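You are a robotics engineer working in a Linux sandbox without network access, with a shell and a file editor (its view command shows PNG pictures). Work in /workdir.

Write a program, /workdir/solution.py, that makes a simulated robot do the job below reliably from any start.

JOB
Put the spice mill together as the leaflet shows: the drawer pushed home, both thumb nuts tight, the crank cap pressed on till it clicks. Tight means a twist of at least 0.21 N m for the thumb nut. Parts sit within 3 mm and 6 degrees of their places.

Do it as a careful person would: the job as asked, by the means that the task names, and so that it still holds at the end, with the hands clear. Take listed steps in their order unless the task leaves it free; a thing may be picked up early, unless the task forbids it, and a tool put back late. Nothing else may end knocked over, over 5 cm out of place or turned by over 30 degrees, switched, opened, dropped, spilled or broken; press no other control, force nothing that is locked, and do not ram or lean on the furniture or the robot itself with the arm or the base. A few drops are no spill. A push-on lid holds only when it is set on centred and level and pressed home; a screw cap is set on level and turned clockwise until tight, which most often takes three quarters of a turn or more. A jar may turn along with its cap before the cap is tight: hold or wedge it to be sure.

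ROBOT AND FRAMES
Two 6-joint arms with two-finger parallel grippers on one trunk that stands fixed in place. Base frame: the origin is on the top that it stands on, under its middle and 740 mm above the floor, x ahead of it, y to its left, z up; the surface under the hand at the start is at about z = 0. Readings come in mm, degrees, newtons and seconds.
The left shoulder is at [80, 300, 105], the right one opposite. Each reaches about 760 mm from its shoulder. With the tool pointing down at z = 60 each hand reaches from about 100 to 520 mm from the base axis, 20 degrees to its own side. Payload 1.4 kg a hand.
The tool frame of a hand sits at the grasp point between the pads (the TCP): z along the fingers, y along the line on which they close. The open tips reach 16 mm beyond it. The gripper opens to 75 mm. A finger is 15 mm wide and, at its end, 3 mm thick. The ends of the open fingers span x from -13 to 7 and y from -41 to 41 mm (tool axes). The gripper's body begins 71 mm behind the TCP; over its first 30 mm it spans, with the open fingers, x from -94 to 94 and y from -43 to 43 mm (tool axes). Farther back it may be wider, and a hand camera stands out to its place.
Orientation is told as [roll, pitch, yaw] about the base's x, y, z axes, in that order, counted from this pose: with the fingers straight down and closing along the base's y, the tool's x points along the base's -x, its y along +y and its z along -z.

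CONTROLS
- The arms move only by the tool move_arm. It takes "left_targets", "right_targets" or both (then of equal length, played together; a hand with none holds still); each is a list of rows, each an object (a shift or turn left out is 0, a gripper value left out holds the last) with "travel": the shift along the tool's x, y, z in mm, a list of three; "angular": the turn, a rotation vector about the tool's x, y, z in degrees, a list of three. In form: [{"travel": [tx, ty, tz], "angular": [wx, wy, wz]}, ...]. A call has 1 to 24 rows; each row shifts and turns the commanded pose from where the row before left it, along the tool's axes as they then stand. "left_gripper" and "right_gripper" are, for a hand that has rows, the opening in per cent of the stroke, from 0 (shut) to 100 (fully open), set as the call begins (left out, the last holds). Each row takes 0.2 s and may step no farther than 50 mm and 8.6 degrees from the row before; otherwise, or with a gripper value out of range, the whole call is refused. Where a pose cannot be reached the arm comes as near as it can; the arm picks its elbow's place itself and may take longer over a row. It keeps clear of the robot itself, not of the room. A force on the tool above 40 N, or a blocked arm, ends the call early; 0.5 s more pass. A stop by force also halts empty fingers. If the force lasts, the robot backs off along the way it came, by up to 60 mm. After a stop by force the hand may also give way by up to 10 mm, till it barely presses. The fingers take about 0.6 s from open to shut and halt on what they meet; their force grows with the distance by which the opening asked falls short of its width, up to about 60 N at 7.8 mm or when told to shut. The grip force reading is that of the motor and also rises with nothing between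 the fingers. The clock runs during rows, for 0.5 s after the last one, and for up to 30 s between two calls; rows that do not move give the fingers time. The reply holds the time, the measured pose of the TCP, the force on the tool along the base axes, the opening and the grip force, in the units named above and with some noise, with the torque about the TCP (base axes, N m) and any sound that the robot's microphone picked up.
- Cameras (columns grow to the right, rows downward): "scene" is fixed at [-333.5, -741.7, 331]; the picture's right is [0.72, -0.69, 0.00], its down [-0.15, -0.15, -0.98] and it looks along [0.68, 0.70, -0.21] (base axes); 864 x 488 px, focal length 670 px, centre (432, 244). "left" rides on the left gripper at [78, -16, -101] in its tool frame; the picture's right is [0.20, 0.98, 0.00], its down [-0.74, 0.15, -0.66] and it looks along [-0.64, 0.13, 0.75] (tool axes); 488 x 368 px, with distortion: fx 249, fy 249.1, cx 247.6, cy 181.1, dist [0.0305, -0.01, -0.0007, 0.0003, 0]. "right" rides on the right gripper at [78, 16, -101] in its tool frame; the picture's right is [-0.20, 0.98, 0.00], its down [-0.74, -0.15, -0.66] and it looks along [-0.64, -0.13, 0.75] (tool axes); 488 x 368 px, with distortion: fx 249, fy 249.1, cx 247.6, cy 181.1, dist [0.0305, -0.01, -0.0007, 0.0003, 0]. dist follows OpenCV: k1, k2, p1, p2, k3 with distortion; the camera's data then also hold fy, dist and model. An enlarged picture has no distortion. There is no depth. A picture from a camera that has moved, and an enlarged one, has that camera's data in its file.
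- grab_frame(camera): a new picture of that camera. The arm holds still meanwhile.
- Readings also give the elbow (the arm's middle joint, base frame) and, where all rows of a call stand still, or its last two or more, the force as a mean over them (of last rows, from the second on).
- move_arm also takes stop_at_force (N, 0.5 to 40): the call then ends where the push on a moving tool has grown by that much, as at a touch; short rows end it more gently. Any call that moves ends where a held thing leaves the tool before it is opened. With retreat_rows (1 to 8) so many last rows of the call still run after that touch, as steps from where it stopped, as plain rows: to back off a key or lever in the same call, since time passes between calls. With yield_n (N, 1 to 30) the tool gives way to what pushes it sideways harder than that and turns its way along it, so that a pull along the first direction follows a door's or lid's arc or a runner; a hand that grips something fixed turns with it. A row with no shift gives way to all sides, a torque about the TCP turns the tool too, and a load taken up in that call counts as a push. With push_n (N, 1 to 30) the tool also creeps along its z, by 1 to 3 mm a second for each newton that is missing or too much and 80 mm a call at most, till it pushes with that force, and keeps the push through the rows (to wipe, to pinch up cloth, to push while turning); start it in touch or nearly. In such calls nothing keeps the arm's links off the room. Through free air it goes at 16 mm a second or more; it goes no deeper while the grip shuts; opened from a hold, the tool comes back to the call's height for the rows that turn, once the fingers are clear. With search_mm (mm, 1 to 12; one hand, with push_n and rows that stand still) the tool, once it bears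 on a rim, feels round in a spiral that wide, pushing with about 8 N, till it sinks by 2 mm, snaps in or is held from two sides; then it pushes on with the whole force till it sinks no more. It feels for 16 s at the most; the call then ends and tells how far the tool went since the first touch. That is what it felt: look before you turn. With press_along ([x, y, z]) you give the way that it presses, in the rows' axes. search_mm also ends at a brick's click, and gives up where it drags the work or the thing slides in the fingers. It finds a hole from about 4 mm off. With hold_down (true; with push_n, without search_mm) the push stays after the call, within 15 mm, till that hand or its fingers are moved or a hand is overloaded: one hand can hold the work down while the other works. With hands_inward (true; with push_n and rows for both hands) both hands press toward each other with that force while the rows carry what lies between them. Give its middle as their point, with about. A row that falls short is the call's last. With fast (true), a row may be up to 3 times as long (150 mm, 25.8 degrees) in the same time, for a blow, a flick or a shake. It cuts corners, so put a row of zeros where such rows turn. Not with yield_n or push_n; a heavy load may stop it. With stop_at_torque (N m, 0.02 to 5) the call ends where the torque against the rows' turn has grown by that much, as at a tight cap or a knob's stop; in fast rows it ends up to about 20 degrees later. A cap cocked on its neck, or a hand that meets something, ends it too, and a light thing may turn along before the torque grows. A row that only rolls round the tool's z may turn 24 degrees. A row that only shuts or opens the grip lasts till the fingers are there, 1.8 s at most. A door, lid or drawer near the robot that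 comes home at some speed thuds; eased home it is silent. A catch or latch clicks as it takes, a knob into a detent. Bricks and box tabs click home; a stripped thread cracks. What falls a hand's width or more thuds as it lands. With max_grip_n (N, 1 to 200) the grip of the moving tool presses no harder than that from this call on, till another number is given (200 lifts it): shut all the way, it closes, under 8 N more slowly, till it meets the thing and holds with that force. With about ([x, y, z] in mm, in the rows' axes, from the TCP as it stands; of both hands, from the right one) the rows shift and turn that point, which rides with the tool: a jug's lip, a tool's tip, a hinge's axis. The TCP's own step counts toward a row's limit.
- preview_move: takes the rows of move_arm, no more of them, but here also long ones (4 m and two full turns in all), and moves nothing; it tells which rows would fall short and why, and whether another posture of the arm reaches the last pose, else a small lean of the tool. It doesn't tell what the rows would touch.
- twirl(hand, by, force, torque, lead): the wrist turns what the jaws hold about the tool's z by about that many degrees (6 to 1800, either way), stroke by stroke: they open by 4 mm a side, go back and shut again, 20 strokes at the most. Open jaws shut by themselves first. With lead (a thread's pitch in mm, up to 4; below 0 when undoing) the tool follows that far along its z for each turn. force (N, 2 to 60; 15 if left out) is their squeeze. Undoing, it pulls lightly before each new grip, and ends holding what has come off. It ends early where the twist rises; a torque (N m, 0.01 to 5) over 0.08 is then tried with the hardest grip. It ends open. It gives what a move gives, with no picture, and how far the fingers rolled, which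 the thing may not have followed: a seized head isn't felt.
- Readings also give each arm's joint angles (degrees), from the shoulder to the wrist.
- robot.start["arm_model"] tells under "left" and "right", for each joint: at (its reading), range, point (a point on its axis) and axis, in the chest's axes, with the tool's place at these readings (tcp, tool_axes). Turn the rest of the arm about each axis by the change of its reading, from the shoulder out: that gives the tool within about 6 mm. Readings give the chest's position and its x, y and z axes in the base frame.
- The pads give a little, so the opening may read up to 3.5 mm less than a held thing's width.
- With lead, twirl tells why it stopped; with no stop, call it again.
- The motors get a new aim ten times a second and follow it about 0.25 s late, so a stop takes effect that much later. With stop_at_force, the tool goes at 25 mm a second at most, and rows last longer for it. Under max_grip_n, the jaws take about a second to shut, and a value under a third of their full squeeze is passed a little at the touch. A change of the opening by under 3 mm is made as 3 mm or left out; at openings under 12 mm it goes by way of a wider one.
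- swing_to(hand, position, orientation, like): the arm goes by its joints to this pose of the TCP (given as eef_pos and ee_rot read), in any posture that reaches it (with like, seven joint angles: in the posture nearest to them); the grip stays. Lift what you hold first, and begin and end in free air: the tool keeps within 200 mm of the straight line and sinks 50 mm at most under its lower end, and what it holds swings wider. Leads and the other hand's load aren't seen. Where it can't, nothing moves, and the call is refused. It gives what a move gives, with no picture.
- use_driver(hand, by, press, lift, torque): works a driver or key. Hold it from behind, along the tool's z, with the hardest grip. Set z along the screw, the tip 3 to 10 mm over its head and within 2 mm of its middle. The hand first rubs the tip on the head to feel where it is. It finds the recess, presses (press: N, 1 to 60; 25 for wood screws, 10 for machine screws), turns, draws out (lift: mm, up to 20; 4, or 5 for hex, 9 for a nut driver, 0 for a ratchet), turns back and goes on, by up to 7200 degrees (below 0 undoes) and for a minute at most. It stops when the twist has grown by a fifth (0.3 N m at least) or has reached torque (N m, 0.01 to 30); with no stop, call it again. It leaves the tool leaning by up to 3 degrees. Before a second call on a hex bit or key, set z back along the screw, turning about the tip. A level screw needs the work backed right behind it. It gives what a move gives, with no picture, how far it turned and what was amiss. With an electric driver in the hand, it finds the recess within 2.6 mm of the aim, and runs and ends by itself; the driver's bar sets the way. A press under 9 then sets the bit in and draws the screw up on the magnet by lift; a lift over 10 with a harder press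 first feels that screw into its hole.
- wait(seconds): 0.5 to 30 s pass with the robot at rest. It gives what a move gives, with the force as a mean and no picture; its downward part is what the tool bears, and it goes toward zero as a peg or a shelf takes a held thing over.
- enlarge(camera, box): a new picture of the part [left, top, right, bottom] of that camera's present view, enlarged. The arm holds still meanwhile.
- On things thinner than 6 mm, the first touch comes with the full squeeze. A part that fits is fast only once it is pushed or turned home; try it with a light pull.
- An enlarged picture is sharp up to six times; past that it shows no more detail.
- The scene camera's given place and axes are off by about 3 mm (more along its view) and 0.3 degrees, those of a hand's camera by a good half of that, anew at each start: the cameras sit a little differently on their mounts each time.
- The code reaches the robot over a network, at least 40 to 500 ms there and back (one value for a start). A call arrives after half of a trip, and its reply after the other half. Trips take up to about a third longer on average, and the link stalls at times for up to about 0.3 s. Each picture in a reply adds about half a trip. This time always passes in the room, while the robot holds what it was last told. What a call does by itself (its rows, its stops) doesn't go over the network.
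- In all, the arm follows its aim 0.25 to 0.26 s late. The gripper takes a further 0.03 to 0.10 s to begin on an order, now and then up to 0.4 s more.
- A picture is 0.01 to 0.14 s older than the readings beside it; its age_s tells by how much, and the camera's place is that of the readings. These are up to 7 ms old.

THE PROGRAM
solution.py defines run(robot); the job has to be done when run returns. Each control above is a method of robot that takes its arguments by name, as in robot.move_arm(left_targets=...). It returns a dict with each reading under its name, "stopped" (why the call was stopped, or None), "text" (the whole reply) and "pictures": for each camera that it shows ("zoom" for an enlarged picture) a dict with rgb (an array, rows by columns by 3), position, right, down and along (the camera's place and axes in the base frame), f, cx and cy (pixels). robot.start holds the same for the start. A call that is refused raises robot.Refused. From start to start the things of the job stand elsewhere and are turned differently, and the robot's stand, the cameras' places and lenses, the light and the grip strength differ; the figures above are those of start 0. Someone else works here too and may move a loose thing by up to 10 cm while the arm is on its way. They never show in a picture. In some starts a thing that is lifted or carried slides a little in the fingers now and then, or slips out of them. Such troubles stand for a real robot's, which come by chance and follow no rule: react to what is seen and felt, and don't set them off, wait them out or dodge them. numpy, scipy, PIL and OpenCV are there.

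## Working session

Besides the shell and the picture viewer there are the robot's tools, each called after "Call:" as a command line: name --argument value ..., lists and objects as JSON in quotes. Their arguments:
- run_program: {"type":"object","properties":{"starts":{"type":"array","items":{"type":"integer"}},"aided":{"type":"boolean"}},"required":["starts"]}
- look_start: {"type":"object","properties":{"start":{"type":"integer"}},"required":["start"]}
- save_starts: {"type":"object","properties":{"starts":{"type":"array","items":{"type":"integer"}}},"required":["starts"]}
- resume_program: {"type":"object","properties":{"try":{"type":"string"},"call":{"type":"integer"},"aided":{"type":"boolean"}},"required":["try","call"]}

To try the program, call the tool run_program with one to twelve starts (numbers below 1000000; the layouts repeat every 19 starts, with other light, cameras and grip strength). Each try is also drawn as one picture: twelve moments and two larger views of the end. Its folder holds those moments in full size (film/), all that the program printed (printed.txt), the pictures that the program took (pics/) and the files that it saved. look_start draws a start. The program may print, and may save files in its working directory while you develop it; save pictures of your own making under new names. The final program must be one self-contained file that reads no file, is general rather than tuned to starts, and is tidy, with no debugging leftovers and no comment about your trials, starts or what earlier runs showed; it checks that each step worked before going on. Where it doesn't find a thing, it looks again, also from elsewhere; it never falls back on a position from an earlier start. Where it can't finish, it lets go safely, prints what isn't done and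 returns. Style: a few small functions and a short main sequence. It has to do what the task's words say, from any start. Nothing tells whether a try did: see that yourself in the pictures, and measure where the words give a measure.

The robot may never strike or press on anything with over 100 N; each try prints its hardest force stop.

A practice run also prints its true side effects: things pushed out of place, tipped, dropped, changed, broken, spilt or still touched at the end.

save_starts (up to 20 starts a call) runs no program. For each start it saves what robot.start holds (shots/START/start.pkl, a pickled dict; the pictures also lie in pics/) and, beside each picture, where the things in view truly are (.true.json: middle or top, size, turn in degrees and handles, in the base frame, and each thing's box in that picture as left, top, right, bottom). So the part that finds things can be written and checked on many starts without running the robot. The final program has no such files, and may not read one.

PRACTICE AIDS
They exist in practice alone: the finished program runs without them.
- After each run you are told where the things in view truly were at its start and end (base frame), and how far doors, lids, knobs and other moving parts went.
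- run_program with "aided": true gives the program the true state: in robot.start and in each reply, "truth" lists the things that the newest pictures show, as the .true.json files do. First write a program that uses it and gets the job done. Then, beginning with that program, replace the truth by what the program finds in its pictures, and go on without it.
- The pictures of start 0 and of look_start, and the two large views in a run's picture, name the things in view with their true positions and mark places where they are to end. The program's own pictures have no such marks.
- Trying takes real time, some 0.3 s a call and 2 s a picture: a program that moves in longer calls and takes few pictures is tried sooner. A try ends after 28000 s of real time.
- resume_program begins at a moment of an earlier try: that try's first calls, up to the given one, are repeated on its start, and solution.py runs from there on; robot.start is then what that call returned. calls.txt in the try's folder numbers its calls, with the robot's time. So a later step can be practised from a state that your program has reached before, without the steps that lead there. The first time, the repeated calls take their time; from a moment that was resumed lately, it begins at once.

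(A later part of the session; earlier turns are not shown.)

```bash
cd /workdir; cat src/10_geometry.py src/20_models.py src/30_vision.py
```

```text
"""Puts the spice mill together with two arms and their hand cameras.

The arms are calibrated on the mill body, the parts are found by fitting their models to picture
edges, and each part is then picked, measured in the hand, lined up, put in place and checked.
Units are mm and degrees; poses are 4 x 4 matrices in the base frame, often stacked in arrays.
"""
from collections import namedtuple
from contextlib import suppress
from copy import copy
from functools import cached_property
from itertools import islice, product

import cv2
import numpy as np
from numpy.lib.stride_tricks import sliding_window_view
from scipy.optimize import least_squares
from scipy.spatial import ConvexHull
from scipy.spatial.transform import Rotation

X, Y, Z = 0, 1, 2
UP = np.array([0.0, 0.0, 1.0])
RANDOM = np.random.default_rng(0)


class Trouble(Exception):
    """An attempt did not work out; the step may be tried again."""


# ---------------------------------------------------------------- geometry

def shift(x=0.0, y=0.0, z=0.0):
    x, y, z = np.broadcast_arrays(x, y, z)
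    pose = np.tile(np.eye(4), x.shape + (1, 1))
    pose[..., :3, 3] = np.stack([x, y, z], -1)
    return pose


def turn(axis, degrees):
    angle = np.radians(degrees)
    pose = np.tile(np.eye(4), np.shape(angle) + (1, 1))
    i, j = (axis + 1) % 3, (axis + 2) % 3
    pose[..., i, i] = pose[..., j, j] = np.cos(angle)
    pose[..., j, i], pose[..., i, j] = np.sin(angle), -np.sin(angle)
    return pose


def twist(motion, centre=(0, 0, 0)):
    """The pose that turns about centre by the rotation vector motion[3:] and shifts by motion[:3]."""
    pose = np.eye(4)
    pose[:3, :3] = Rotation.from_rotvec(motion[3:], degrees=True).as_matrix()
    pose[:3, 3] = np.add(motion[:3], centre) - pose[:3, :3] @ centre
    return pose


def untwist(pose):
    rotation = Rotation.from_matrix(pose[..., :3, :3]).as_rotvec(degrees=True)
    return np.concatenate([pose[..., :3, 3], rotation], -1)


def inverse(pose):
    out = np.array(pose)
    out[..., :3, :3] = np.swapaxes(pose[..., :3, :3], -1, -2)
    out[..., :3, 3:] = -out[..., :3, :3] @ pose[..., :3, 3:]
    return out


def apply(pose, points):
    points = np.asarray(points, float)
    if points.ndim == 1:
        return pose[..., :3, :3] @ points + pose[..., :3, 3]
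    return points @ np.swapaxes(pose[..., :3, :3], -1, -2) + pose[..., None, :3, 3]


def length(vectors):
    return np.linalg.norm(vectors, axis=-1)


def unit(vectors):
    return vectors / (length(vectors)[..., None] + 1e-12)


def angle_between(a, b):
    return np.degrees(np.arccos(np.clip((unit(a) * unit(b)).sum(-1), -1, 1)))


def swing(a, b, centre=(0, 0, 0)):
    """The least turn about centre that takes direction a to direction b."""
    return twist(np.r_[0, 0, 0, unit(np.cross(a, b) + 1e-9) * angle_between(a, b)], centre)


def combine(*stacks):
    """All products of one pose from each stack."""
    poses = np.eye(4)[None]
    for stack in stacks:
        poses = (poses[:, None] @ np.reshape(stack, (-1, 4, 4))[None]).reshape(-1, 4, 4)
    return poses


def box(x0, x1, y0, y1, z0, z1):
    return np.array([(x, y, z) for x in (x0, x1) for y in (y0, y1) for z in (z0, z1)], float)


def lathe(*profile, x=0.0, y=0.0):
    """Corners of a convex turned piece, from pairs of radius and height."""
    angles = np.radians(np.arange(0, 360, 10))
    return np.concatenate([np.c_[x + r * np.cos(angles), y + r * np.sin(angles), np.full(36, z)]
                           for r, z in profile])


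def cylinder(radius, z0, z1, x=0.0, y=0.0):
    return lathe((radius, z0), (radius, z1), x=x, y=y)


class Shape:
    """Convex pieces less convex bores, with points along the edges that a camera may see."""

    def __init__(self, pieces, bores=(), step=1.5):
        self.pieces = list(pieces)
        hulls = [ConvexHull(corners) for corners in [*pieces, *bores]]
        planes = [np.unique(hull.equations.round(6) + 0.0, axis=0) for hull in hulls]
        self.solids, self.bores = planes[:len(pieces)], planes[len(pieces):]
        corners = np.concatenate(self.pieces)
        self.low, self.high = corners.min(0), corners.max(0)
        self.middle, self.size = (self.low + self.high) / 2, length(self.high - self.low)
        rows = np.concatenate([self.edge_rows(hull, i >= len(pieces), step) for i, hull in enumerate(hulls)])
        rows = rows[abs(self.distance(rows[:, :3])) < 0.05]
        self.points, self.tangents, self.face_a, self.face_b = np.split(rows[:, :12], 4, axis=1)
        self.in_bore, self.sharp = rows[:, 12] > 0, (self.face_a * self.face_b).sum(1) < 0.85

    @staticmethod
    def edge_rows(hull, is_bore, step):
        rows, normals = [], hull.equations[:, :3]
        for i, neighbours in enumerate(hull.neighbors):
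            for corner, j in enumerate(neighbours):
                if i < j and normals[i] @ normals[j] < (0.85 if is_bore else 0.99999):
                    a, b = hull.points[np.delete(hull.simplices[i], corner)]
                    count = max(1, round(length(b - a) / step))
                    rest = np.r_[unit(b - a), normals[i], normals[j], is_bore]
                    along = (np.arange(count)[:, None] + 0.5) / count
                    rows.append(np.c_[a + (b - a) * along, np.tile(rest, (count, 1))])
        return np.concatenate(rows)

    def distance(self, points):
        def outside(planes):
            return (points @ planes[:, :3].T + planes[:, 3]).max(1)
        distance = np.min([outside(planes) for planes in self.solids], 0)
        for planes in self.bores:
            distance = np.maximum(distance, -outside(planes))
        return distance

    def hides(self, eye, points, grow=-0.12):
        """Which of the points the shape hides from the eye."""
        def span(planes, grow):
            rate = (points - eye) @ planes[:, :3].T + 1e-12
            meet = -(planes[:, :3] @ eye + planes[:, 3] - grow) / rate
            return np.where(rate < 0, meet, 0).max(1).clip(0), np.where(rate > 0, meet, 1).min(1).clip(None, 1)
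        gaps = [span(planes, -grow) for planes in self.bores]
        hidden = np.zeros(len(points), bool)
        for planes in self.solids:
            enter, leave = span(planes, grow)
            for gap_start, gap_end in gaps + gaps:
                enter = np.where((gap_start <= enter) & (gap_end > enter), gap_end, enter)
            hidden |= enter < leave
        return hidden

    def outline(self, eye, most=700):
        """Indices of the edge points that show as lines from the eye."""
        front_a, front_b = (((eye - self.points) * face).sum(1) > 0 for face in (self.face_a, self.face_b))
        index = np.flatnonzero(self.in_bore | (front_a != front_b) | (self.sharp & front_a))
        index = index[np.linspace(0, len(index) - 1, min(most, len(index))).astype(int)]
        return index[~self.hides(eye, self.points[index])]

    @cached_property
    def core(self):
        """Points spread through the inside."""
        points = RANDOM.uniform(self.low, self.high, (4000, 3))
        return points[self.distance(points) < -1][:60]

    def cloud(self, spacing):
        """Points spread over the edges, for collision tests."""
        return self.points[np.unique((self.points / spacing).round(), axis=0, return_index=True)[1]]


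class Body:
    """A shape at a pose."""

    def __init__(self, shape, pose):
        self.shape, self.pose = shape, pose

    @property
    def middle(self):
        return apply(self.pose, self.shape.middle)

    def distance(self, points, within=60.0):
        """Distance of the points from the body, exact only when it is less than within."""
        local = apply(inverse(self.pose), points)
        distance = np.maximum(self.shape.low - local, local - self.shape.high).max(-1)
        near = distance < within
        if near.any():
            distance[near] = self.shape.distance(local[near])
        return distance

    def hides(self, eye, points, grow=-0.12):
        back = inverse(self.pose)
        rays = unit(points - eye)
        near = length(np.cross(self.middle - eye, rays)) < self.shape.size / 2 + abs(grow)
        if near.any():
            near[near] = self.shape.hides(apply(back, eye), apply(back, points[near]), grow)
        return near


# ---------------------------------------------------------------- models

ROD_Y, ROD_TOP, SHAFT_TOP, DECK, BOARD_TOP = 48.0, 175.0, 199.0, 72.0, 12.0
RODS = (ROD_Y, -ROD_Y)


def drum(radius, z0, z1, bevel=0.5):
    return lathe((radius - bevel, z0), (radius, z0 + bevel), (radius, z1 - bevel), (radius - bevel, z1))


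def mouth(radius, z, depth):
    """The chamfer of a bore that goes on from height z in the direction of depth."""
    return lathe((radius + abs(depth), z), (radius, z + depth))


def tube(radius, bore, height):
    return Shape([drum(radius, 0, height)], [cylinder(bore, 0, height), mouth(bore, 0, 1), mouth(bore, height, -1)])


MILL = Shape(
    [box(-54.9, 54.9, -65.9, 65.9, 62.2, DECK), box(-94.4, 60.9, -71.4, 71.4, 3.2, 11.3),
     box(-51.4, 51.4, 30.5, 61.7, 11.3, 62.2), box(-51.4, 51.4, -61.7, -30.5, 11.3, 62.2),
     box(-50.75, -36.6, -35.2, 35.2, 71, DECK + 0.04), *(cylinder(2.75, DECK, ROD_TOP - 0.3, y=y) for y in RODS)],
    [cylinder(7.05, 62.2, DECK), *(cylinder(2.6, 62.2, DECK, x=x) for x in (15.5, -15.5))], step=2)
DRAWER = Shape(
    [box(0, 86.5, -28.2, 28.2, 0, 35.5), box(-5.6, 0, -35.7, 35.7, 0, 45.6),
     *(apply(shift(z=25.8) @ turn(Y, -90), piece)
       for piece in (cylinder(4.7, 5.6, 19), lathe((4.7, 18.2), (8.7, 21.8), (8.7, 35), (7.8, 36))))],
    [box(4.2, 83.3, -24.2, 24.2, 3, 35.5)], step=2)
BUSH = Shape([drum(6.5, 0, 9), drum(12, 8, 17)], [cylinder(4.3, 0, 17), mouth(4.3, 17, -1.2)], step=1)
SHAFT = Shape([lathe((2.7, 0), (4, 1.7), (4, 14)), lathe((16, 14), (6.6, 36)), cylinder(4, 36, 115.5),
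               cylinder(3.4, 115.5, 122), lathe((2.45, 122), (2.45, 130.7), (1.5, 132))], step=1)
SQUARE = Shape([cylinder(4, 105, 115.5), box(-2.85, 2.85, -2.85, 2.85, 115.5, 122)], step=0.4)
BURR = Shape([drum(29, 0, 32), drum(29, 32, 38), box(-11, 11, -60, 60, 0, 8)],
             [cylinder(19.9, 0, 38), cylinder(26, 32, 38), *(cylinder(3.75, 0, 8, y=y) for y in RODS)])
HOPPER = Shape([drum(25.3, 0, 48)], [cylinder(22.1, 0, 48)])
PILLAR, SPACER, RING = tube(8, 3.5, 72), tube(9, 4.5, 14), tube(17, 4.5, 9)
BRIDGE = Shape([box(-11, 11, -60, 60, 0, 8)], [cylinder(4.5, 0, 8), *(cylinder(3.5, 0, 8, y=y) for y in RODS)])
NUT = Shape([drum(8, 0, 5), drum(14, 4, 14)], [cylinder(3.3, 0, 14), mouth(3.3, 0, 1), mouth(3.3, 14, -1)], step=1)
CRANK = Shape([box(-11, 11, -11, 11, 0, 8), box(-7, 7, -77, -10, 0, 8), cylinder(5, 8, 16, y=-69.3),
               lathe((5, 14.5), (11.7, 26), (11.7, 34.6), (10.7, 37.8), (3.8, 42), y=-69.3)],
              [box(-3.3, 3.3, -3.3, 3.3, 0, 8)])
CAP = Shape([lathe((9.5, 0), (10, 0.5), (10, 13), (5, 17))], [cylinder(2.9, 0, 9), mouth(2.9, 0, 1)], step=1)

BOARD = box(-145, 145, -120, 120, 2, BOARD_TOP)
BURR_BOARD = Shape([BOARD, cylinder(11.6, BOARD_TOP, 20.3, -90, -70), cylinder(9, BOARD_TOP, 28, 90, -70)], step=4)
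PARTS_BOARD = Shape([BOARD, *(box(x - 20, x + 20, y - 3.8, y + 3.8, BOARD_TOP, 20)
                              for x, y in ((-100, 60), (-100, 0), (35, 55), (35, -5))),
                     *(cylinder(2.75, BOARD_TOP, 40, 100, y) for y in (-20, -80))], step=4)
UNSEEN = Shape([box(110, 600, -750, 750, 0, 150)], step=99)
BACKDROP = Shape([np.array([(x + 0.5 * z, y, z) for x in (140, 400) for y in (-600, 600) for z in (0, 330)])], step=99)
STAND = Shape([cylinder(58, 0, 120), np.r_[cylinder(32, 90, 100), cylinder(32, 540, 550, x=-160)],
               *(box(12, 108, y - 112, y + 112, 0, 22) for y in (300, -300))], step=99)

FINGER_Z, FINGER_BACK, FINGER_THICK = (-80, -50, -33, -10, 16), (-98, -98, -60, -30, -6), (25, 25, 18, 7, 2.2)
FINGER_RIBS = [box(x, 6, 0, thick, z, z) for z, x, thick in zip(FINGER_Z, FINGER_BACK, FINGER_THICK)]
FINGERS = [Shape([np.concatenate(ribs) * (1, side, 1) for ribs in (FINGER_RIBS[:4], FINGER_RIBS[3:])], step=99)
           for side in (1, -1)]
PALM = Shape([box(-98, 7, -43, 43, -90, -57)], step=99)
LIMBS = [Shape(pieces, step=99) for pieces in (
    [box(-70, 50, -50, 50, -105, 50)], [box(-45, 45, -45, 45, -264, 45)],
    [np.r_[box(-92, -12, -40, 40, -250, -215), box(-42, 42, -42, 42, 0, 42)]], [box(-110, 42, -42, 42, -74, 42)],
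    [cylinder(38, -205, -90, x=-44), box(-108, 0, -24, 24, -124, -90), box(0, 108, -38, 38, -132, -84)])]


# ---------------------------------------------------------------- pictures

MARGIN = 100


def with_margin(maps):
    return np.pad(np.float32(maps), ((0, 0), (MARGIN, MARGIN), (MARGIN, MARGIN)))


def camera_pose(picture):
    left, _, right = np.linalg.svd(np.c_[picture["right"], picture["down"], picture["along"]])
    pose = shift(*picture["position"])
    pose[:3, :3] = left @ right
    return pose


class View:
    """A picture without distortion, the pose of its camera, and the hand that blocks part of it."""

    def __init__(self, picture, pose, blockers=()):
        self.pose, self.blockers, self.rgb = pose, list(blockers), picture["rgb"]
        self.focal = np.array([picture["f"], picture.get("fy", picture["f"])])
        self.centre = np.array([picture["cx"], picture["cy"]]) - 0.5
        self.size = np.array(self.rgb.shape[1::-1])
        if "dist" in picture:
            matrix = np.c_[np.diag(self.focal), self.centre].tolist() + [[0, 0, 1]]
            self.rgb = cv2.undistort(self.rgb, np.array(matrix, float), np.array(picture["dist"], float))
        tone = np.log(cv2.GaussianBlur(self.rgb.astype(np.float32), (0, 0), 0.9) + 25)
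        self.slopes = [cv2.Scharr(tone, -1, *order) / 32 for order in ((1, 0), (0, 1))]

    @property
    def eye(self):
        return self.pose[:3, 3]

    def project(self, points):
        local = (points - self.eye) @ self.pose[:3, :3]
        return local[..., :2] / local[..., 2:].clip(1) * self.focal + self.centre

    def rays(self, pixels):
        flat = (pixels - self.centre) / self.focal
        return np.concatenate([flat, np.ones_like(flat[..., :1])], -1) @ self.pose[:3, :3].T

    def pixels(self, size, point):
        """How many pixels a size in mm covers at the point."""
        return int(size * self.focal[0] / length(point - self.eye))

    def holds(self, pixels, border=3):
        return ((pixels > border) & (pixels < self.size - 1 - border)).all(-1)

    def sees(self, points, others=()):
        """Which points lie in the picture and are hidden neither by the hand nor by the others."""
        seen = self.holds(self.project(points))
        for body, grow in [(body, 0.8) for body in self.blockers] + [(body, -0.12) for body in others]:
            if seen.any():
                seen[seen] = ~body.hides(self.eye, points[seen], grow)
        return seen

    def edges(self, shape, pose, others=(), most=700):
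        """Indices of the shape's edge points that this view shows."""
        index = shape.outline(apply(inverse(pose), self.eye), most)
        return index[self.sees(apply(pose, shape.points[index]), others)]

    def lines(self, shape, pose, index):
        """Pixels of these edge points and the directions across their edges."""
        points = apply(pose, shape.points[index])
        pixels = self.project(points)
        along = unit(self.project(points + 0.1 * shape.tangents[index] @ pose[:3, :3].T) - pixels)
        return pixels, along[:, ::-1] * (-1, 1)

    @cached_property
    def edge_maps(self):
        """How clear an edge is at each pixel, for eight directions across it."""
        angles = np.arange(8, dtype=np.float32) * np.pi / 8
        return with_margin([cv2.GaussianBlur(saturate(contrast(*self.slopes, np.cos(a), np.sin(a))), (0, 0), 1) for a in angles])

    def match(self, pixels, across, reach):
        """How well edges through these pixels match the picture, for all shifts up to reach."""
        return sweep(self.edge_maps, (np.arctan2(across[:, 1], across[:, 0]) * 8 / np.pi).round().astype(int) % 8, pixels, reach)

    def best_turn(self, scores, pixel):
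        """The turn about the eye that moves the pixel by the shift with the best score."""
        offset = np.array(divmod(scores.argmax(), len(scores)))[::-1] - len(scores) // 2
        return swing(self.rays(pixel), self.rays(pixel + offset), self.eye)

    def snap(self, pixels, across, reach):
        """The nearest clear edge for each pixel, with a weight."""
        steps = np.arange(-int(2 * reach + 2), int(2 * reach + 2) + 1)
        spots = np.float32(pixels[:, None] + steps[:, None] * across[:, None])
        slopes = (cv2.remap(slope, spots, None, cv2.INTER_LINEAR) for slope in self.slopes)
        profile = contrast(*slopes, *np.float32(across.T[:, :, None, None]))
        before, here, after = profile[:, :-2], profile[:, 1:-1], profile[:, 2:]
        strength = saturate(here) * ((here > before) & (here >= after) & (here > 0.008))
        best = np.arange(len(pixels)), (strength * np.exp(-0.5 * (steps[1:-1] / reach) ** 2)).argmax(1)
        bend = np.minimum(before[best] - 2 * here[best] + after[best], -1e-9)
        offset = steps[1:-1][best[1]] + np.clip(0.5 * (before[best] - after[best]) / bend, -1, 1)
        return pixels + offset[:, None] * across, strength[best]


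def contrast(gx, gy, nx, ny):
    """How much the colour, with slopes gx and gy, changes in the direction n and not at right angles to it."""
    return length(gx * nx + gy * ny) - 0.7 * length(gy * nx - gx * ny)


def saturate(change):
    return change.clip(0) / (change.clip(0) + 0.03)


class Fit:
    """Moves bodies, as one, till their edges lie on those in the views.

    It gives the motion, a score from 0 to 1 and the information matrix of the motion about centre.
    spread is the expected shift and turn, and doubt is how far from the model edges are sought, in mm.
    """

    def __init__(self, views, bodies, centre, spread, doubt, others=()):
        prior = np.diag(1 / np.repeat(spread, 6 // len(spread)) ** 2.0)
        found, self.score, self.information = np.zeros(6), 0.0, prior
        widest = doubt * max(view.focal[0] / length(view.eye - centre) for view in views)
        for reach in [*np.geomspace(max(widest, 2), 1, 7), 1]:
            moved = [Body(body.shape, twist(found, centre) @ body.pose) for body in bodies]
            rows = [self.measure(view, body, [b for b in [*moved, *others] if b is not body], centre, reach)
                    for view in views for body in moved]
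            rows = np.concatenate(rows)
            if len(rows) < 12:
                break
            slope, miss, strength = rows[:, :6], rows[:, 6], rows[:, 7]
            for _ in range(4):
                weight = strength / (1 + (miss / (0.6 * reach)) ** 2) ** 2 / 4
                self.information = slope.T @ (slope * weight[:, None]) + prior
                step = -np.linalg.solve(self.information, slope.T @ (weight * miss) + prior @ found)
                found, miss = found + step, miss + slope @ step
            self.score = np.mean(strength * np.exp(-0.5 * miss ** 2))
        self.motion = twist(found, centre)

    @staticmethod
    def measure(view, body, others, centre, reach):
        index = view.edges(body.shape, body.pose, others)
        if not len(index):
            return np.zeros((0, 8))
        points = apply(body.pose, body.shape.points[index])
        pixels, across = view.lines(body.shape, body.pose, index)
        targets, strength = view.snap(pixels, across, reach)
        slope = np.stack([((view.project(points + d) - pixels) * across).sum(1) for d in np.eye(3) / 100], 1) * 100
        return np.c_[slope, np.radians(np.cross(points - centre, slope)), ((pixels - targets) * across).sum(1), strength]


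def sweep(maps, layers, pixels, reach):
    """The mean of the maps, which have a margin, at these layers and pixels, for all shifts up to reach."""
    size, step = (2 * reach + 1,) * 2, 1 + (reach > 24)
    windows = sliding_window_view(maps, size, (1, 2))[..., ::step, ::step]
    column, row = (pixels.round().astype(int) + MARGIN - reach).clip(0, np.array(windows.shape[2:0:-1]) - 1).T
    return cv2.resize(windows[layers, row, column].mean(0), size)


def slide(view, bodies, reach, others=()):
    """The best score, and its turn about the eye, when the bodies' edges are slid over the picture."""
    lines = [view.lines(body.shape, body.pose, view.edges(
        body.shape, body.pose, [b for b in [*bodies, *others] if b is not body], 400)) for body in bodies]
    pixels, across = (np.concatenate(column) for column in zip(*lines))
    if len(pixels) < 12:
        return 0.0, np.eye(4)
    scores = view.match(pixels, across, min(reach, MARGIN))
    penalty = 0.07 * np.linspace(-1, 1, len(scores)) ** 2
    return scores.max(), view.best_turn(cv2.GaussianBlur(scores, (0, 0), 0.3 + reach / 15) - penalty - penalty[:, None], pixels.mean(0))
```

```bash
cd /workdir; cat src/40_arm.py src/45_parts.py
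```

```text
# ---------------------------------------------------------------- arms

DOWN = turn(Y, 180)
UPPER_ARM, FOREARM, ELBOW_BEND, WRIST = 264.0, 252.24, 13.76, 74.0
FLANGE_TO_TCP = shift(44.0, 0, 166.1)
LIMITS = np.array([(-140, 140), (-52, 116), (30, 173), (-87, 87), (-87, 87), (-117, 117)], float)
REST = np.array([0.0, -38, 102, 58, 0, 0])
FRICTION = np.array([0.33, 0.6, 0.3, 0.45, 0.35, 0.4])
STIFFNESS = np.array([1.4, 1.4, 1.4, 0.175, 0.175, 0.175])
STROKE = 75.0


def frames(joints):
    """Frames of shoulder, elbow, wrist, flange and tool, from the foot of the arm."""
    q = np.moveaxis(joints, -1, 0)
    shoulder = turn(Z, q[0]) @ shift(20, 0, 105)
    elbow = shoulder @ turn(Y, q[1]) @ shift(z=UPPER_ARM)
    wrist = elbow @ turn(Y, q[2] - ELBOW_BEND) @ shift(z=FOREARM)
    flange = wrist @ turn(Y, q[3] + ELBOW_BEND) @ shift(z=WRIST)
    return shoulder, elbow, wrist, flange, flange @ turn(X, -q[4]) @ turn(Z, -q[5]) @ FLANGE_TO_TCP


def joints_for(tool):
    """The joint angles for a tool pose given from the foot of the arm; nan where there are none."""
    x, y, z = np.moveaxis((tool @ inverse(FLANGE_TO_TCP))[..., :3, 3], -1, 0)
    heading = np.degrees(np.arctan2(y, x))
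    axes = turn(Z, -heading) @ tool
    pitch = np.arctan2(axes[..., 0, 2], axes[..., 2, 2]) % (2 * np.pi)
    out, up = np.hypot(x, y) - 20 - WRIST * np.sin(pitch), z - 105 - WRIST * np.cos(pitch)
    cosine = (out ** 2 + up ** 2 - UPPER_ARM ** 2 - FOREARM ** 2) / (2 * UPPER_ARM * FOREARM)
    bend = np.arccos(np.where(abs(cosine) < 1, cosine, np.nan))
    lean = np.arctan2(out, up) - np.arctan2(FOREARM * np.sin(bend), UPPER_ARM + FOREARM * cosine)
    rest = np.stack([lean, bend, pitch - lean - bend, np.arcsin(axes[..., 1, 2].clip(-1, 1)),
                     -np.arctan2(axes[..., 1, 0], axes[..., 1, 1])], -1)
    return np.concatenate([heading[..., None], np.degrees(rest) + (0, ELBOW_BEND, -ELBOW_BEND, 0, 0)], -1)


def leeway(joints):
    """Degrees to the nearest joint limit; negative out of reach."""
    return np.nan_to_num(np.minimum(joints - LIMITS[:, 0], LIMITS[:, 1] - joints).min(-1), nan=-99)


def sag(joints):
    """How far the links bend beyond the motors under their weight."""
    q = np.radians(np.moveaxis(joints, -1, 0))
    pitch = q[1] + q[2] + q[3]
    hand = 1.44 * np.sin(pitch)
    forearm = hand + 4.85 * np.sin(q[1] + q[2] - np.radians(ELBOW_BEND))
    sideways = np.sin(q[4]) * np.cos(pitch)
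    return np.stack([0 * hand, 0.04 * (forearm + 8.2 * np.sin(q[1])), 0.07 * forearm, 0.2 * hand,
                     0.2 * sideways + 0.12 * np.tanh(10 * sideways), 0 * hand], -1)


def strain(joints, point, force):
    """How far the aims of the motors must lead for a force (N) at this point of the tool frame."""
    joints = np.asarray(joints)[..., None, :]
    rates = apply(frames(joints + np.eye(6) / 10)[-1], point) - apply(frames(joints)[-1], point)
    return np.degrees(rates @ force) / 100 / STIFFNESS


def strides(path):
    """How far the tool shifts and turns from each row of joint angles to the next."""
    poses = frames(np.array(path))[-1]
    return length(untwist(inverse(poses[:-1]) @ poses[1:]).reshape(-1, 2, 3))


class Arm:
    """One arm: its readings, its calibration, its hand camera and its plain moves."""

    ERROR_SIZES = np.r_[10, 10, 4, 1, 1, 0.1, [2.0] * 6, [1.2] * 3, [0.15] * 3]

    def __init__(self, robot, name):
        self.robot, self.name, self.partner = robot, name, None
        side = 1 if name == "left" else -1
        self.foot, self.rest = shift(60, 300 * side, 0), REST + (25 * side, 0, 0, 0, 0, 0)
        self.errors, self.sightings = np.zeros(18), []
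        self.leads, self.adrift = np.array([FRICTION, -FRICTION]), False
        self.load, self.in_hand, self.holding_gap, self.opening = None, np.eye(4), 0.0, STROKE
        self.note(robot.start)
        self.aim = self.goal = self.motors
        self.commanded = frames(self.aim)[-1]
        self.lens = robot.start["pictures"][name]
        self.mount = self.given_mount = inverse(self.foot @ frames(self.motors)[-1]) @ camera_pose(self.lens)

    def note(self, reply):
        pose = shift(*reply[self.name + "_eef_pos"])
        pose[:3, :3] = Rotation.from_euler("xyz", reply[self.name + "_ee_rot"], degrees=True).as_matrix()
        self.motors = joints_for(inverse(self.foot) @ pose @ DOWN)
        self.gap, self.reply = reply[self.name + "_finger_gap"], reply
        if self.load:
            self.load.pose = self.tool @ self.in_hand

    def call(self, control, **arguments):
        try:
            return getattr(self.robot, control)(**arguments)
        except self.robot.Refused as refusal:
            raise Trouble(f"{control} was refused: {refusal}") from refusal

    @property
    def has_lost_load(self):
        return self.load and (self.gap < self.holding_gap - 4 or "left the tool" in self.reply["text"])

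    @property
    def joints(self):
        """The motor angles less the play of the first joint."""
        return self.motors - (0.15 * np.tanh(10 * (self.aim[0] - self.motors[0])), 0, 0, 0, 0, 0)

    def links(self, joints, errors=None):
        errors = self.errors if errors is None else errors
        foot = self.foot @ twist(errors[:6])
        return [foot @ frame for frame in frames(joints + errors[6:12] + sag(joints))]

    @property
    def tool(self):
        return self.links(self.joints)[-1]

    def solve(self, tool):
        joints = joints_for(inverse(self.foot @ twist(self.errors[:6])) @ tool) - self.errors[6:12]
        return joints - sag(joints)

    def learn(self):
        """Fits the errors of the arm and of its camera's mount to the measured camera poses."""
        joints, cameras = (np.array(column) for column in zip(*self.sightings))

        def misses(errors):
            expected = self.links(joints, errors)[-1] @ self.given_mount @ twist(errors[12:])
            miss = untwist(inverse(expected) @ cameras) / (0.6, 0.6, 0.6, 0.12, 0.12, 0.12)
            return np.r_[miss.ravel(), errors / self.ERROR_SIZES]
        self.errors = least_squares(misses, self.errors, loss="soft_l1", f_scale=2, max_nfev=30).x
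        self.mount = self.given_mount @ twist(self.errors[12:])

    def bodies(self, joints, gap=None):
        """The limbs, the palm and the fingers as bodies."""
        *links, tool = self.links(joints)
        fingers = tool @ shift(y=np.array([0.5, -0.5]) * (gap or self.gap))
        return [Body(*piece) for piece in zip([*LIMBS, PALM, *FINGERS], [*links, tool, tool, *fingers])]

    def picture(self, target=None, radius=0.0):
        """A view from the hand camera: the whole picture, or the part round a target, enlarged."""
        camera, blockers = self.tool @ self.mount, self.bodies(self.joints)[-3:]
        if target is None:
            picture = self.call("grab_frame", camera=self.name)["pictures"][self.name]
        else:
            lens = self.lens
            size, (x, y, depth) = np.array(lens["rgb"].shape[1::-1]), apply(inverse(camera), target)
            half = size / 2 * np.clip(2 * lens["f"] * radius / max(depth, 1) / size[1], 1 / 6, 0.95)
            middle = np.clip(np.array([x, y]) / max(depth, 1) * lens["f"] + (lens["cx"], lens["cy"]), half, size - half)
            corners = [int(value) for value in np.r_[middle - half, middle + half]]
            picture = self.call("enlarge", camera=self.name, box=corners)["pictures"]["zoom"]
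            blockers += self.partner.bodies(self.partner.joints)[-3:]
        return View(picture, camera, blockers)

    def row(self, tool):
        """The row that takes the commanded pose to this one, rounded as the robot rounds it, so that nothing drifts."""
        step = untwist(inverse(self.commanded) @ tool)
        travel, angular = step[:3].round(1), step[3:].round(2)
        self.commanded = self.commanded @ twist(np.r_[travel, angular])
        return {"travel": travel.tolist(), "angular": angular.tolist()}

    def send(self, aims, opening=None):
        """Commands the joint angles, one row each, after setting the opening (mm)."""
        aims = np.array([self.aim, *aims])
        counts = (strides(aims) / (48, 8.3)).max(1).astype(int) + 1
        aims = np.concatenate([np.linspace(a, b, count + 1)[1:] for a, b, count in zip(aims, aims[1:], counts)])
        for first in range(0, len(aims), 24):
            orders = {self.name + "_targets": [self.row(tool) for tool in frames(aims[first:first + 24])[-1]]}
            if opening is not None and first == 0:
                self.opening = float(np.clip(opening, 0, STROKE))
                orders[self.name + "_gripper"] = 100 * self.opening / STROKE
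            reply = self.call("move_arm", **orders)
            self.aim = np.array(aims[:first + 24][-1])
            self.note(reply)
            if reply["stopped"] or "out of reach" in reply["text"]:
                self.aim, self.goal, self.adrift = self.motors, self.motors, True
                self.commanded = frames(self.aim)[-1]
                raise Trouble(f"the {self.name} arm stopped: {reply['stopped'] or 'out of reach'}")
            if self.has_lost_load:
                raise Trouble(f"the {self.load.name} has slipped out of the fingers")

    def play(self, path, opening=None, push=(0, 0, 0), free=False):
        """Follows the joint angles of the path, with aims that allow for friction, the load and a push (N).

        A move through free air also teaches the arm how far each joint has to be led either way, and is
        taken back if it meets something.
        """
        start, path = self.joints, np.array(path)
        rising = 0.5 + 0.5 * np.tanh(np.diff([start, *path], axis=0) / 0.1)
        shares = np.stack([rising, 1 - rising], 1)
        aims = path + (shares * self.leads).sum(1)
        if self.load:
            aims += strain(path, apply(self.in_hand, self.load.shape.middle), self.load.weight * UP + push)
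        self.goal = path[-1]
        self.send([*np.linspace(self.aim, aims[0], int(abs(aims[0] - self.aim).max() / 3) + 3)[1:-1], *aims], opening)
        if not free:
            return
        if self.adrift or abs(self.goal - start).max() > 15:
            with suppress(Trouble):
                self.reset_aim()
        if length(self.reply[self.name + "_force"]) > 11 or abs(self.goal - self.joints).max() > 4:
            self.play([*path[::-1], start])
            raise Trouble(f"the {self.name} arm has met something on its way")
        self.leads = (self.leads + 0.35 * shares[-1] * (self.goal - self.joints).clip(-1, 1)).clip(-1.5, 1.5)

    def glide(self, *waypoints, pace=1.0):
        """Goes through the waypoints on straight lines in joint space."""
        path = [self.goal]
        for goal in waypoints:
            rows = 40 * (strides(np.linspace(path[-1], goal, 41)) / (33, 6)).max() / pace
            path += list(np.linspace(path[-1], goal, int(rows) + 2)[1:])
        self.play(path[1:], free=True)

    def line(self, *tools, step=10.0, **options):
        """Goes through the poses on straight lines."""
        poses = [self.tool]
        for tool in tools:
            start, way = poses[-1], untwist(inverse(poses[-1]) @ tool)
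            rows = int(max(length(way[:3]), 3 * length(way[3:])) / step) + 1
            poses += [start @ twist(way * (k + 1) / rows) for k in range(rows)]
        path = self.solve(np.array(poses[1:]))
        if leeway(path).min() < -1:
            raise Trouble(f"the {self.name} arm cannot reach that far")
        self.play(path, **options)

    def reach(self, tool):
        """Goes straight to the pose through free air, and nudges till it is there or near enough."""
        for tolerance in (1.0, 1.2, 1.5, 2.0, 2.5, 3.0):
            self.line(tool, free=True)
            if length(untwist(inverse(tool) @ self.tool) * (1, 1, 1, 0.5, 0.5, 0.5)) < tolerance:
                return

    def reset_aim(self):
        """Commands the aim outright, since relative rows drift, and after a stop it is known only roughly."""
        pose = self.foot @ frames(self.aim)[-1] @ DOWN
        angles = Rotation.from_matrix(pose[:3, :3]).as_euler("xyz", degrees=True)
        self.note(self.call("swing_to", hand=self.name, position=pose[:3, 3].tolist(), orientation=angles.tolist()))
        self.commanded, self.adrift = frames(self.aim)[-1], False

    def grip(self, opening):
        self.send([self.aim] * 2, opening)


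# ---------------------------------------------------------------- parts

def pinches(width, z0, z1, place=np.eye(4), merit=0.0):
    """Tool poses that pinch a strip from z0 to z1 of the place's axis, with their widths and merits."""
    pitches = np.arange(0, 181, 6)
    if z1 - z0 > 16:
        heights, spots = np.linspace(z0 + 5, z1 - 6, int((z1 - z0) / 12) + 1)[:, None] + 0 * pitches, shift(3, 0, -5)
    else:
        heights = (z0 + z1) / 2 + np.outer((0, 2, 3.5, 5), 2 * np.cos(np.radians(pitches)).clip(-0.5, 0.5))
        spots = shift([-1.5, 2.5], 0, [-11.5, -6])
    tools = combine(shift(z=heights) @ turn(Y, -pitches), DOWN, turn(Z, [0, 180]), spots)
    x, _, z = np.moveaxis(apply(inverse(tools), np.arange(z0, z1, 0.5)[:, None] * UP), -1, 0)
    touch = 0.5 * ((x < 4.5) & (x > np.interp(z, FINGER_Z, FINGER_BACK) + 2) & (abs(z) < 14.5)).sum(1)
    tools, touch = place @ tools[touch >= 3], touch[touch >= 3]
    side_view = 1 - abs(tools[:, 2, :3] @ (0.61, 0, -0.79))
    return tools, np.full(len(tools), float(width)), merit + 3 * np.log(touch.clip(0, 14)) + 2 * side_view


def droop(degrees):
    """How the crank hangs on its square by the weight of its knob."""
    return shift(y=-13) @ turn(X, degrees) @ shift(y=13)


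SLACKS = (14.0, 7.0, 3.0)
REVERSIBLE = ("hopper", "pillar", "bridge", "spacer", "ring")


def attitudes(shape, folds, reversible):
    """Turns that stand for all the ways in which a part with this symmetry may lie."""
    if folds < 3:
        leans = [twist((0, 0, 0, 16 * np.cos(a), 16 * np.sin(a), 0)) for a in np.radians(np.arange(0, 360, 60))]
        return combine([np.eye(4), *leans], turn(Z, np.arange(0, 360 / folds, 7.5)))
    count = int(max(0.05 * shape.size ** 2, 120))
    tilts = np.degrees(np.arccos(np.linspace(1, -1, count)))
    return (turn(Z, 137.5 * np.arange(count)) @ turn(Y, tilts))[tilts < (97 if reversible else 115 if shape is SHAFT else 181)]


class Part(Body):
    """A part of the mill: how it may be held, and where and how it goes on.

    seat is its place in the mill's frame, and it comes there from the direction way. At each of the
    gates, so many mm before its seat, it meets a guide. It may be let go at any of the stops, and
    then settles by one of the slumps. On the table it lies still at any of the tilts in rests.
    """

    def __init__(self, name, shape, weight, folds, strips, seat, gates, stops=(0,), way=UP, slumps=shift([0]), rests=(0,)):
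        super().__init__(shape, None)
        self.name, self.weight, self.seat, self.way = name, weight, shift(*seat), np.array(way)
        self.gates, self.stops, self.slumps, self.rests = gates, np.array(stops), slumps, rests
        self.spins = turn(Z, np.arange(folds) * 360 / folds)
        self.mark = shape.middle + 45 * self.way * (1, 1, 0)  # a point that stays in view when it is on
        self.placed, self.mishaps, self.whereabouts, self.slack = False, 0, None, SLACKS[0]
        self.attitudes = attitudes(shape, folds, name in REVERSIBLE)
        self.grasps, self.widths, self.merits = (np.concatenate(column) for column in zip(*strips))


def parts_list():
    """The parts in the leaflet's order."""
    knob, across = shift(z=25.8) @ turn(Y, -90), turn(Z, 90)
    return [
        Part("drawer", DRAWER, 0.7, 1, [*(pinches(56.4, 8, 35.5, shift(16) @ turn(Z, yaw)) for yaw in (0, 180)),
                                   *(pinches(9.8, 20, 35.5, shift(-0.7, y) @ turn(Z, yaw), -2)
                                     for y, yaw in ((-17, 90), (17, 270))),
                                   *(pinches(17.4, 22, 35, knob @ turn(Z, yaw)) for yaw in (150, 180, 210))],
             (-52, 0, 13), [(87, "mill")], stops=(0, 12, 24, 36, 48), way=(-1, 0, 0)),
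        Part("bush", BUSH, 0.35, 24, [pinches(24, 8, 17)], (0, 0, 64), [(8, "mill")], rests=(0, 90)),
        Part("shaft", SHAFT, 1.1, 24, [pinches(8, 40, 90), pinches(6.5, 117, 131, merit=-9)], (0, 0, 67), [(14, "bush")], rests=(96.6,)),
        Part("burr", BURR, 3.1, 2, [pinches(58, 8, 38, turn(Z, yaw)) for yaw in range(0, 180, 15)],
             (0, 0, 72), [(127, None), (103, "mill")], stops=(0, 12, 24)),
        Part("hopper", HOPPER, 1.1, 24, [pinches(50.6, 8, 48)], (0, 0, 104), [(95, None), (6, "burr")]),
        *(Part("pillar", PILLAR, 0.15, 24, [pinches(16, 10, 66)], (0, y, 80.3), [(95, "mill")], (0, 12)) for y in RODS),
        Part("bridge", BRIDGE, 1.4, 2, [pinches(22, 0, 8, shift(y=y) @ across, -abs(y) / 20) for y in (-26, -13, 0, 13)],
             (0, 0, 152.4), [(47, "shaft"), (37, None), (30, None), (23, "mill")]),
        *(Part("nut", NUT, 0.4, 24, [pinches(28, 4, 14)], (0, y, 160.4), [(15, "mill")], (6,), rests=(0, 90)) for y in RODS),
        Part("spacer", SPACER, 0.05, 24, [pinches(18, 0, 14)], (0, 0, 160.4), [(39, "shaft"), (29, None), (22, None)]),
        Part("ring", RING, 0.1, 24, [pinches(34, 0, 9)], (0, 0, 174.4), [(25, "shaft"), (15, None), (8, None)]),
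        Part("crank", CRANK, 0.6, 1,
             [*(pinches(width, 0, 8, shift(y=y) @ turn(Z, yaw), y / 20) for width, y in ((22, 0), (14, -32)) for yaw in (90, 270)),
              *(pinches(23.4, 26, 35, shift(y=-69.3) @ turn(Z, yaw), -11) for yaw in range(0, 360, 20))],
             (0, 0, 183.4), [(16, "shaft"), (6, None)], slumps=droop([11, 7, 3])),
        Part("cap", CAP, 0.05, 24, [pinches(20, 0, 13)], (0, 0, 191.4), [(8, "crank")], (4,), rests=(0, 90))]
```

```bash
cd /workdir; cat src/50_cell.py src/60_calibrate.py
```

```text
# ---------------------------------------------------------------- keeping clear

def finger_spheres():
    rows = []
    for z in (14.9, 11, 7, 2, -4, -11, -20, -30, -42):
        radius, back = max(1.5, 0.62 * np.interp(z, FINGER_Z, FINGER_THICK)), np.interp(z, FINGER_Z, FINGER_BACK)
        count = int((6 - back) / max(3.5, 1.6 * radius)) + 1
        rows += [(x, radius, z, radius) for x in np.linspace(6 - 0.7 * radius, back + 0.9 * radius, count)]
    return np.array(rows)


FINGER_SPHERES = finger_spheres()
HAND_SPHERES = np.array([
    *FINGER_SPHERES, *(FINGER_SPHERES * (1, -1, 1, 1)),
    *((x, y, -63.5, 6.5) for x in np.linspace(-91, 2, 9) for y in np.linspace(-39, 39, 8)),
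    *((x, y, -82, 19) for x in np.linspace(-80, -9, 4) for y in (-28, 0, 28)),
    *((-44, 0, z, 37) for z in (-105, -130, -155, -180)), (-85, 0, -100, 24)])
JAW_SIDES = np.r_[np.repeat((0.5, -0.5), len(FINGER_SPHERES)), np.zeros(len(HAND_SPHERES) - 2 * len(FINGER_SPHERES))]


def hand_spheres(arm, gaps, cargo):
    """Centres in the tool frame, for each gap, and radii that cover the hand, its camera and its cargo."""
    camera = apply(arm.mount, (0, 0, -10))
    centres = HAND_SPHERES[:, :3] + np.multiply.outer(np.outer(gaps, JAW_SIDES), (0, 1, 0))
    rest = np.r_[np.linspace((-16, 0, -121), camera, 8), cargo]
    return (np.concatenate([centres, np.broadcast_to(rest, (len(gaps), *rest.shape))], 1),
            np.r_[HAND_SPHERES[:, 3], [11] * 7, 23, np.full(len(cargo), 4.0)])


def link_spheres(links):
    """Centres and radii that cover base, upper arm, forearm and wrist."""
    shoulder, elbow, wrist, flange, _ = links
    spots = [(shoulder, (-20, 0, -60), 50), (shoulder, (0, 0, 0), 50),
             *((elbow, (0, 0, z), 40) for z in (-220, -176, -132, -88, -44)), (elbow, (0, 0, 0), 50),
             *((wrist, (x, 0, z), 38) for x, z in ((-52, -215), (-44, -175), (-33, -130), (-22, -85), (-11, -42))),
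             (wrist, (0, 0, 0), 45), (flange, (-66, 0, 0), 46)]
    return np.stack([apply(frame, spot) for frame, spot, _ in spots], -2), np.array([r for *_, r in spots], float)


def clearance(arm, joints, gaps, bodies, cargo=np.zeros((0, 3)), enough=12.0):
    """The room, up to enough mm, that the arm has at each row of joints; negative on a collision."""
    room = np.full(len(joints), -99.0)
    within = leeway(joints) >= 0
    if not within.any():
        return room
    links = arm.links(joints[within])
    centres, radii = hand_spheres(arm, np.broadcast_to(gaps, len(joints))[within], cargo)
    hand, (limbs, limb_radii) = apply(links[-1], centres), link_spheres(links)
    coarse = (radii > 15) | (np.arange(len(radii)) % 9 == 0)
    least = (length(hand[:, coarse, None] - limbs[:, None, :10]) - radii[coarse, None] - limb_radii[:10]).min((1, 2)) - 9
    points, radii = np.concatenate([hand, limbs[:, 4:]], 1), np.r_[radii, limb_radii[4:] + 5]
    least = np.minimum(least, (points[..., 2] - radii).min(1))
    for body in bodies:
        near = (least > -3) & (body.distance(links[-1][:, :3, 3], 0) < 450)
        if near.any():
            least[near] = np.minimum(least[near], (body.distance(points[near], radii + enough) - radii).min(1))
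    room[within] = least.clip(None, enough)
    return room


def detours(start, goal, is_free):
    """Lists of waypoints to try between two rows of joint angles, the plainest first."""
    yield []
    mix = RANDOM.random((300, 1))
    vias = start * mix + goal * (1 - mix) + RANDOM.normal(size=(300, 6)) * 14 - (0, 14, 6, 0, 0, 0)
    vias = vias[is_free(vias)]
    vias = vias[np.argsort(abs(vias - start).max(1) + abs(vias - goal).max(1))]
    up, down = (end - (0, 12, 4, 4, 0, 0) for end in (start, goal))
    tucked = [np.r_[end[0], REST[1:4], end[4:]] for end in (start, goal)]
    yield from [*([via] for via in vias[:30:2]), [up, down], tucked, [up, *tucked, down]]
    yield from [*([up, via, down] for via in vias[:30]), *([via] for via in vias[30::3])]


class Cell:
    """Both arms and all that is known to stand round them."""

    def __init__(self, robot):
        left, right = self.arms = [Arm(robot, name) for name in ("left", "right")]
        left.partner, right.partner = right, left
        self.mill, self.backdrop, self.unseen = Body(MILL, None), Body(BACKDROP, None), Body(UNSEEN, np.eye(4))
        self.boards = [Body(BURR_BOARD, None), Body(PARTS_BOARD, None)]
        self.parts = parts_list()

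    def part(self, name):
        return next(part for part in self.parts if part.name == name)

    def holder(self, part):
        return next((arm for arm in self.arms if arm.load is part), None)

    def occluders(self, *without):
        return [body for body in (self.mill, *self.boards, *self.parts) if body.pose is not None and body not in without]

    def things(self, *without):
        keep_out = [body for body in (self.backdrop, self.unseen, Body(STAND, np.eye(4))) if body.pose is not None]
        maybe_on = [Body(part.shape, self.mill.pose @ part.seat) for part in self.parts if part.pose is None and part.mishaps]
        return self.occluders(*without) + keep_out + maybe_on

    def around(self, arm, *without):
        """All that this arm may run into."""
        return self.things(arm.load, *without) + arm.partner.bodies(arm.partner.joints)

    def when_alone(self, arm, *without):
        """All that this arm may run into once the other one is parked."""
        return self.things(*without) + arm.partner.bodies(arm.partner.rest)[:2]

    @property
    def built(self):
        return [self.mill, *(part for part in self.parts if part.placed)]

    def ground(self, points):
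        """The height of the table, of a board or of the rests on it under each point."""
        height = np.zeros(len(points))
        for board in (board for board in self.boards if board.pose is not None):
            local = apply(inverse(board.pose), points)[:, :2]
            for low, high in ((piece.min(0), piece.max(0)) for piece in board.shape.pieces if len(piece) == 8):
                height = np.maximum(height, high[Z] * ((local > low[:2] + 2) & (local < high[:2] - 2)).all(1))
        return height

    def move_mill(self, motion):
        for body in self.built:
            body.pose = motion @ body.pose

    def route(self, arm, goal, margins=(11, 7, 4, 2)):
        """Waypoints from the arm's aim to the goal that keep clear of everything by one of the margins."""
        bodies = self.around(arm)
        cargo = apply(arm.in_hand, arm.load.shape.cloud(6)) if arm.load else np.zeros((0, 3))

        def room(joints):
            return clearance(arm, joints, arm.gap, bodies, cargo)

        def is_clear(margin, *waypoints):
            path = np.concatenate([np.linspace(a, b, int(abs(b - a).max() / 2) + 2)
                                   for a, b in zip(waypoints, waypoints[1:])])
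            tools = frames(path)[-1][:, :3, 3]
            needed = (ends[:, None] - 1 + length(tools - tools[[0, -1], None]) / 7).min(0).clip(None, margin)
            return all((room(path[k::4]) >= needed[k::4]).all() for k in range(min(4, len(path))))

        start = arm.goal.clip(*LIMITS.T)
        ends = room(np.array([start, goal])).clip(None, 5)
        for margin in margins:
            for waypoints in detours(start, goal, lambda vias: room(vias) > margin):
                if is_clear(margin, start, *waypoints, goal):
                    return [*waypoints, goal]
        raise Trouble(f"the {arm.name} arm finds no clear way")

    def travel(self, arm, goal):
        arm.glide(*self.route(arm, goal), pace=0.8 if arm.load else 1.0)

    def park(self, arm):
        if abs(arm.rest - arm.goal).max() > 1:
            self.travel(arm, arm.rest)

    def viewpoints(self, arm, target, distances, count=16000):
        """Joint angles and camera places that have the target in the free part of the picture, and their faults.

        It counts as a fault if the target lies far aside in the picture or is farther off than the distances.
        """
        spread = RANDOM.uniform(-1, 1, (7, count))
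        tools = turn(Z, 180 * spread[0]) @ turn(Y, 80 * abs(spread[1])) @ DOWN @ turn(Z, 180 * spread[2])
        sight = unit(np.c_[0.6 * spread[3] * abs(spread[3]), -0.38 + 0.1 * spread[4], np.ones(count)])
        spots = apply(arm.mount, sight * np.interp(spread[5], (-1, 0.5, 1), (*distances, 1.5 * distances[1]))[:, None])
        tools[:, :3, 3] = target - (tools[:, :3, :3] @ spots[..., None])[..., 0]
        joints, faults = arm.solve(tools), 2 * (abs(sight[:, X]) - 0.2).clip(0) + 2 * (spread[5] - 0.5).clip(0)
        within = leeway(joints) > 3
        return joints[within], (tools[within] @ arm.mount)[:, :3, 3], faults[within]

    def look_from(self, arm, target, distances, merit, spare=10.0, keep_off=(), subject=None):
        """Takes the arm to the clear viewpoint that has the most merit(directions to the eye)."""
        joints, eyes, faults = self.viewpoints(arm, target, distances)
        order = np.argsort(abs(joints - arm.goal).max(1) / 250 + faults - merit(unit(eyes - target)))
        bodies, margin = self.around(arm), 11
        for batch in np.array_split(order, len(order) // 40 + 1):
            for i in batch[clearance(arm, joints[batch], arm.gap, [*bodies, *keep_off], enough=spare + 1) > spare]:
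                if not any(body.hides(eyes[i], target[None], 3.0)[0] and body.distance(target[None])[0] > 5
                           for body in bodies + arm.bodies(joints[i])[:3] if body is not subject):
                    try:
                        route = self.route(arm, joints[i], [margin])
                    except Trouble:
                        margin -= 1
                        break
                    return arm.glide(*route)
            if margin < 2:
                break
        raise Trouble(f"the {arm.name} arm finds no place to look from")

    def overlook(self, target, merit):
        """Takes the nearer arm to where it sees the target from afar, and gives that arm."""
        arm = self.arms[int(target[Y] < 0)]
        self.park(arm.partner)
        self.look_from(arm, target, (310, 420), merit, spare=20)
        return arm


# ---------------------------------------------------------------- calibration

def rise(arm):
    """Lifts the hand straight up, tilting it as far as the wrist needs, and shuts the fingers."""
    path = [arm.solve(shift(z=h) @ twist((0, 0, 0, *(-0.3 * h * frames(arm.aim)[0][:3, 1])), arm.tool[:3, 3]) @ arm.tool)
            for h in np.linspace(25, 125, 5)]
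    with suppress(Trouble):
        arm.play(path)
    arm.reset_aim()
    arm.grip(0)


def level_grid(height, low, high, step):
    """Points on a level plane, as an array of rows along x and columns along y."""
    x, y = np.meshgrid(*(np.arange(a, b, step) for a, b in zip(low, high)), indexing="ij")
    return np.dstack([x, y, np.full(x.shape, height)])


def set_level(view, pose, height):
    """The level pose on the table whose face at this height lies on the same line of sight as that of pose."""
    ray = apply(pose, height * UP) - view.eye
    x, y, _ = view.eye + ray * (height - view.eye[Z]) / ray[Z]
    return shift(x, y) @ turn(Z, np.degrees(np.arctan2(pose[1, 0], pose[0, 0])))


def sight_mill(cell, view, pose, reach):
    """Fits the mill, as far as it is built, in one view from a rough pose. Gives the score and the fitted pose."""
    def bodies(pose):
        return [Body(MILL, pose), *(Body(part.shape, pose @ inverse(cell.mill.pose) @ part.pose) for part in cell.built[1:])]
    rolls = [twist(np.r_[0, 0, 0, roll * unit(apply(pose, MILL.middle) - view.eye)], view.eye) for roll in (0, -2.5, 2.5, -5, 5)]
    starts = [(*slide(view, bodies(roll @ pose), reach), roll) for roll in rolls[:1 if reach < 20 else 5]]
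    _, slid, roll = max(starts, key=lambda start: start[0])
    pose = slid @ roll @ pose
    fit = Fit([view], bodies(pose), apply(pose, MILL.middle), (15, 4), 5)
    return fit.score, fit.motion @ pose


def mill_guesses(view):
    """Poses of the mill body under the largest green patches of the view."""
    points = level_grid(DECK, (150, -450), (560, 450), 4)
    colours = cv2.remap(view.rgb, np.float32(view.project(points)), None, cv2.INTER_LINEAR)
    red, green, blue = np.moveaxis(colours + 4.0, -1, 0)
    share = cv2.blur(((green > 1.17 * red) & (green > 0.85 * blue) & (blue > 0.9 * red)) * 1.0, (35, 31))
    for _ in range(3):
        best = np.unravel_index(share.argmax(), share.shape)
        if share[best] < 0.3:
            return
        plateau = (share > 0.93 * share[best]) & (length(points - points[best]) < 90)
        share[length(points - points[best]) < 90] = 0
        yield shift(*points[plateau].mean(0)[:2] - MILL.middle[:2])


def find_mill(cell):
    """Looks along the table for the mill body, and again at it if it is partly hidden. Gives its pose."""
    spots = [(370, 0), (370, -170), (370, 170), (320, -80), (320, 80), (420, -20), (370, -280), (370, 280)]
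    for _ in range(len(spots)):
        view = cell.overlook(np.array([*spots.pop(0), DECK]), lambda way: way[:, Z]).picture()
        fits = (sight_mill(cell, view, guess @ turn(Z, yaw), 24) for guess in mill_guesses(view) for yaw in (0, -15, 15, -30, 30))
        pose = next((pose for score, pose in fits if score > 0.43), None)
        if pose is not None and view.sees(apply(pose, MILL.points)).mean() > 0.8:
            return set_level(view, pose, DECK)
        if pose is not None:
            spots.insert(0, pose[:2, 3] - (20, 0))
    raise Trouble("the mill body is not to be seen")


def calibrate(cell, arm, wanted=8):
    """Learns the arm's errors from views of the mill body out of many directions."""
    middle, ways = apply(cell.mill.pose, (-10, 0, 80)), []

    def novelty(way):
        return np.min([angle_between(way, old) / 40 for old in ways] + [1 + way[:, 2]], 0)

    for _ in range(2 * wanted):
        known = len(arm.sightings) > 1
        cell.look_from(arm, middle, (230, 330) if known else (290, 380), novelty, spare=12 if known else 25)
        view = arm.picture(middle, 105 if known else 135)
        ways.append(unit(view.eye - middle))
        score, pose = sight_mill(cell, view, cell.mill.pose, 14 if known else 44)
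        if score > 0.45:
            arm.sightings.append((arm.joints, cell.mill.pose @ inverse(pose) @ view.pose))
            arm.learn()
        if len(arm.sightings) == wanted:
            return
    raise Trouble(f"the {arm.name} arm could not be calibrated")


def square_up(cell):
    """Moves the mill's pose, and all that is measured from it, till the arms' feet are where they belong."""
    for _ in range(3):
        left, right = (arm.foot[:3, 3] + arm.errors[:3] for arm in cell.arms)
        x, y, _ = (left + right) / 2
        motion = shift(60) @ turn(Z, np.degrees(np.arctan2(*(left - right)[:2]))) @ shift(-x, -y)
        cell.mill.pose = cell.backdrop.pose = motion @ cell.mill.pose
        for arm in cell.arms:
            arm.sightings = [(joints, motion @ camera) for joints, camera in arm.sightings]
            arm.learn()


def prepare(cell, tries=3):
    """Finds the mill body and calibrates both arms on it."""
    for arm in cell.arms:
        arm.errors, arm.sightings, arm.mount = np.zeros(18), [], arm.given_mount
    try:
        cell.mill.pose = cell.backdrop.pose = find_mill(cell)
        for arm in cell.arms:
            cell.park(arm.partner)
            calibrate(cell, arm)
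    except Trouble:
        if tries == 1:
            raise
        return prepare(cell, tries - 1)
    square_up(cell)
```

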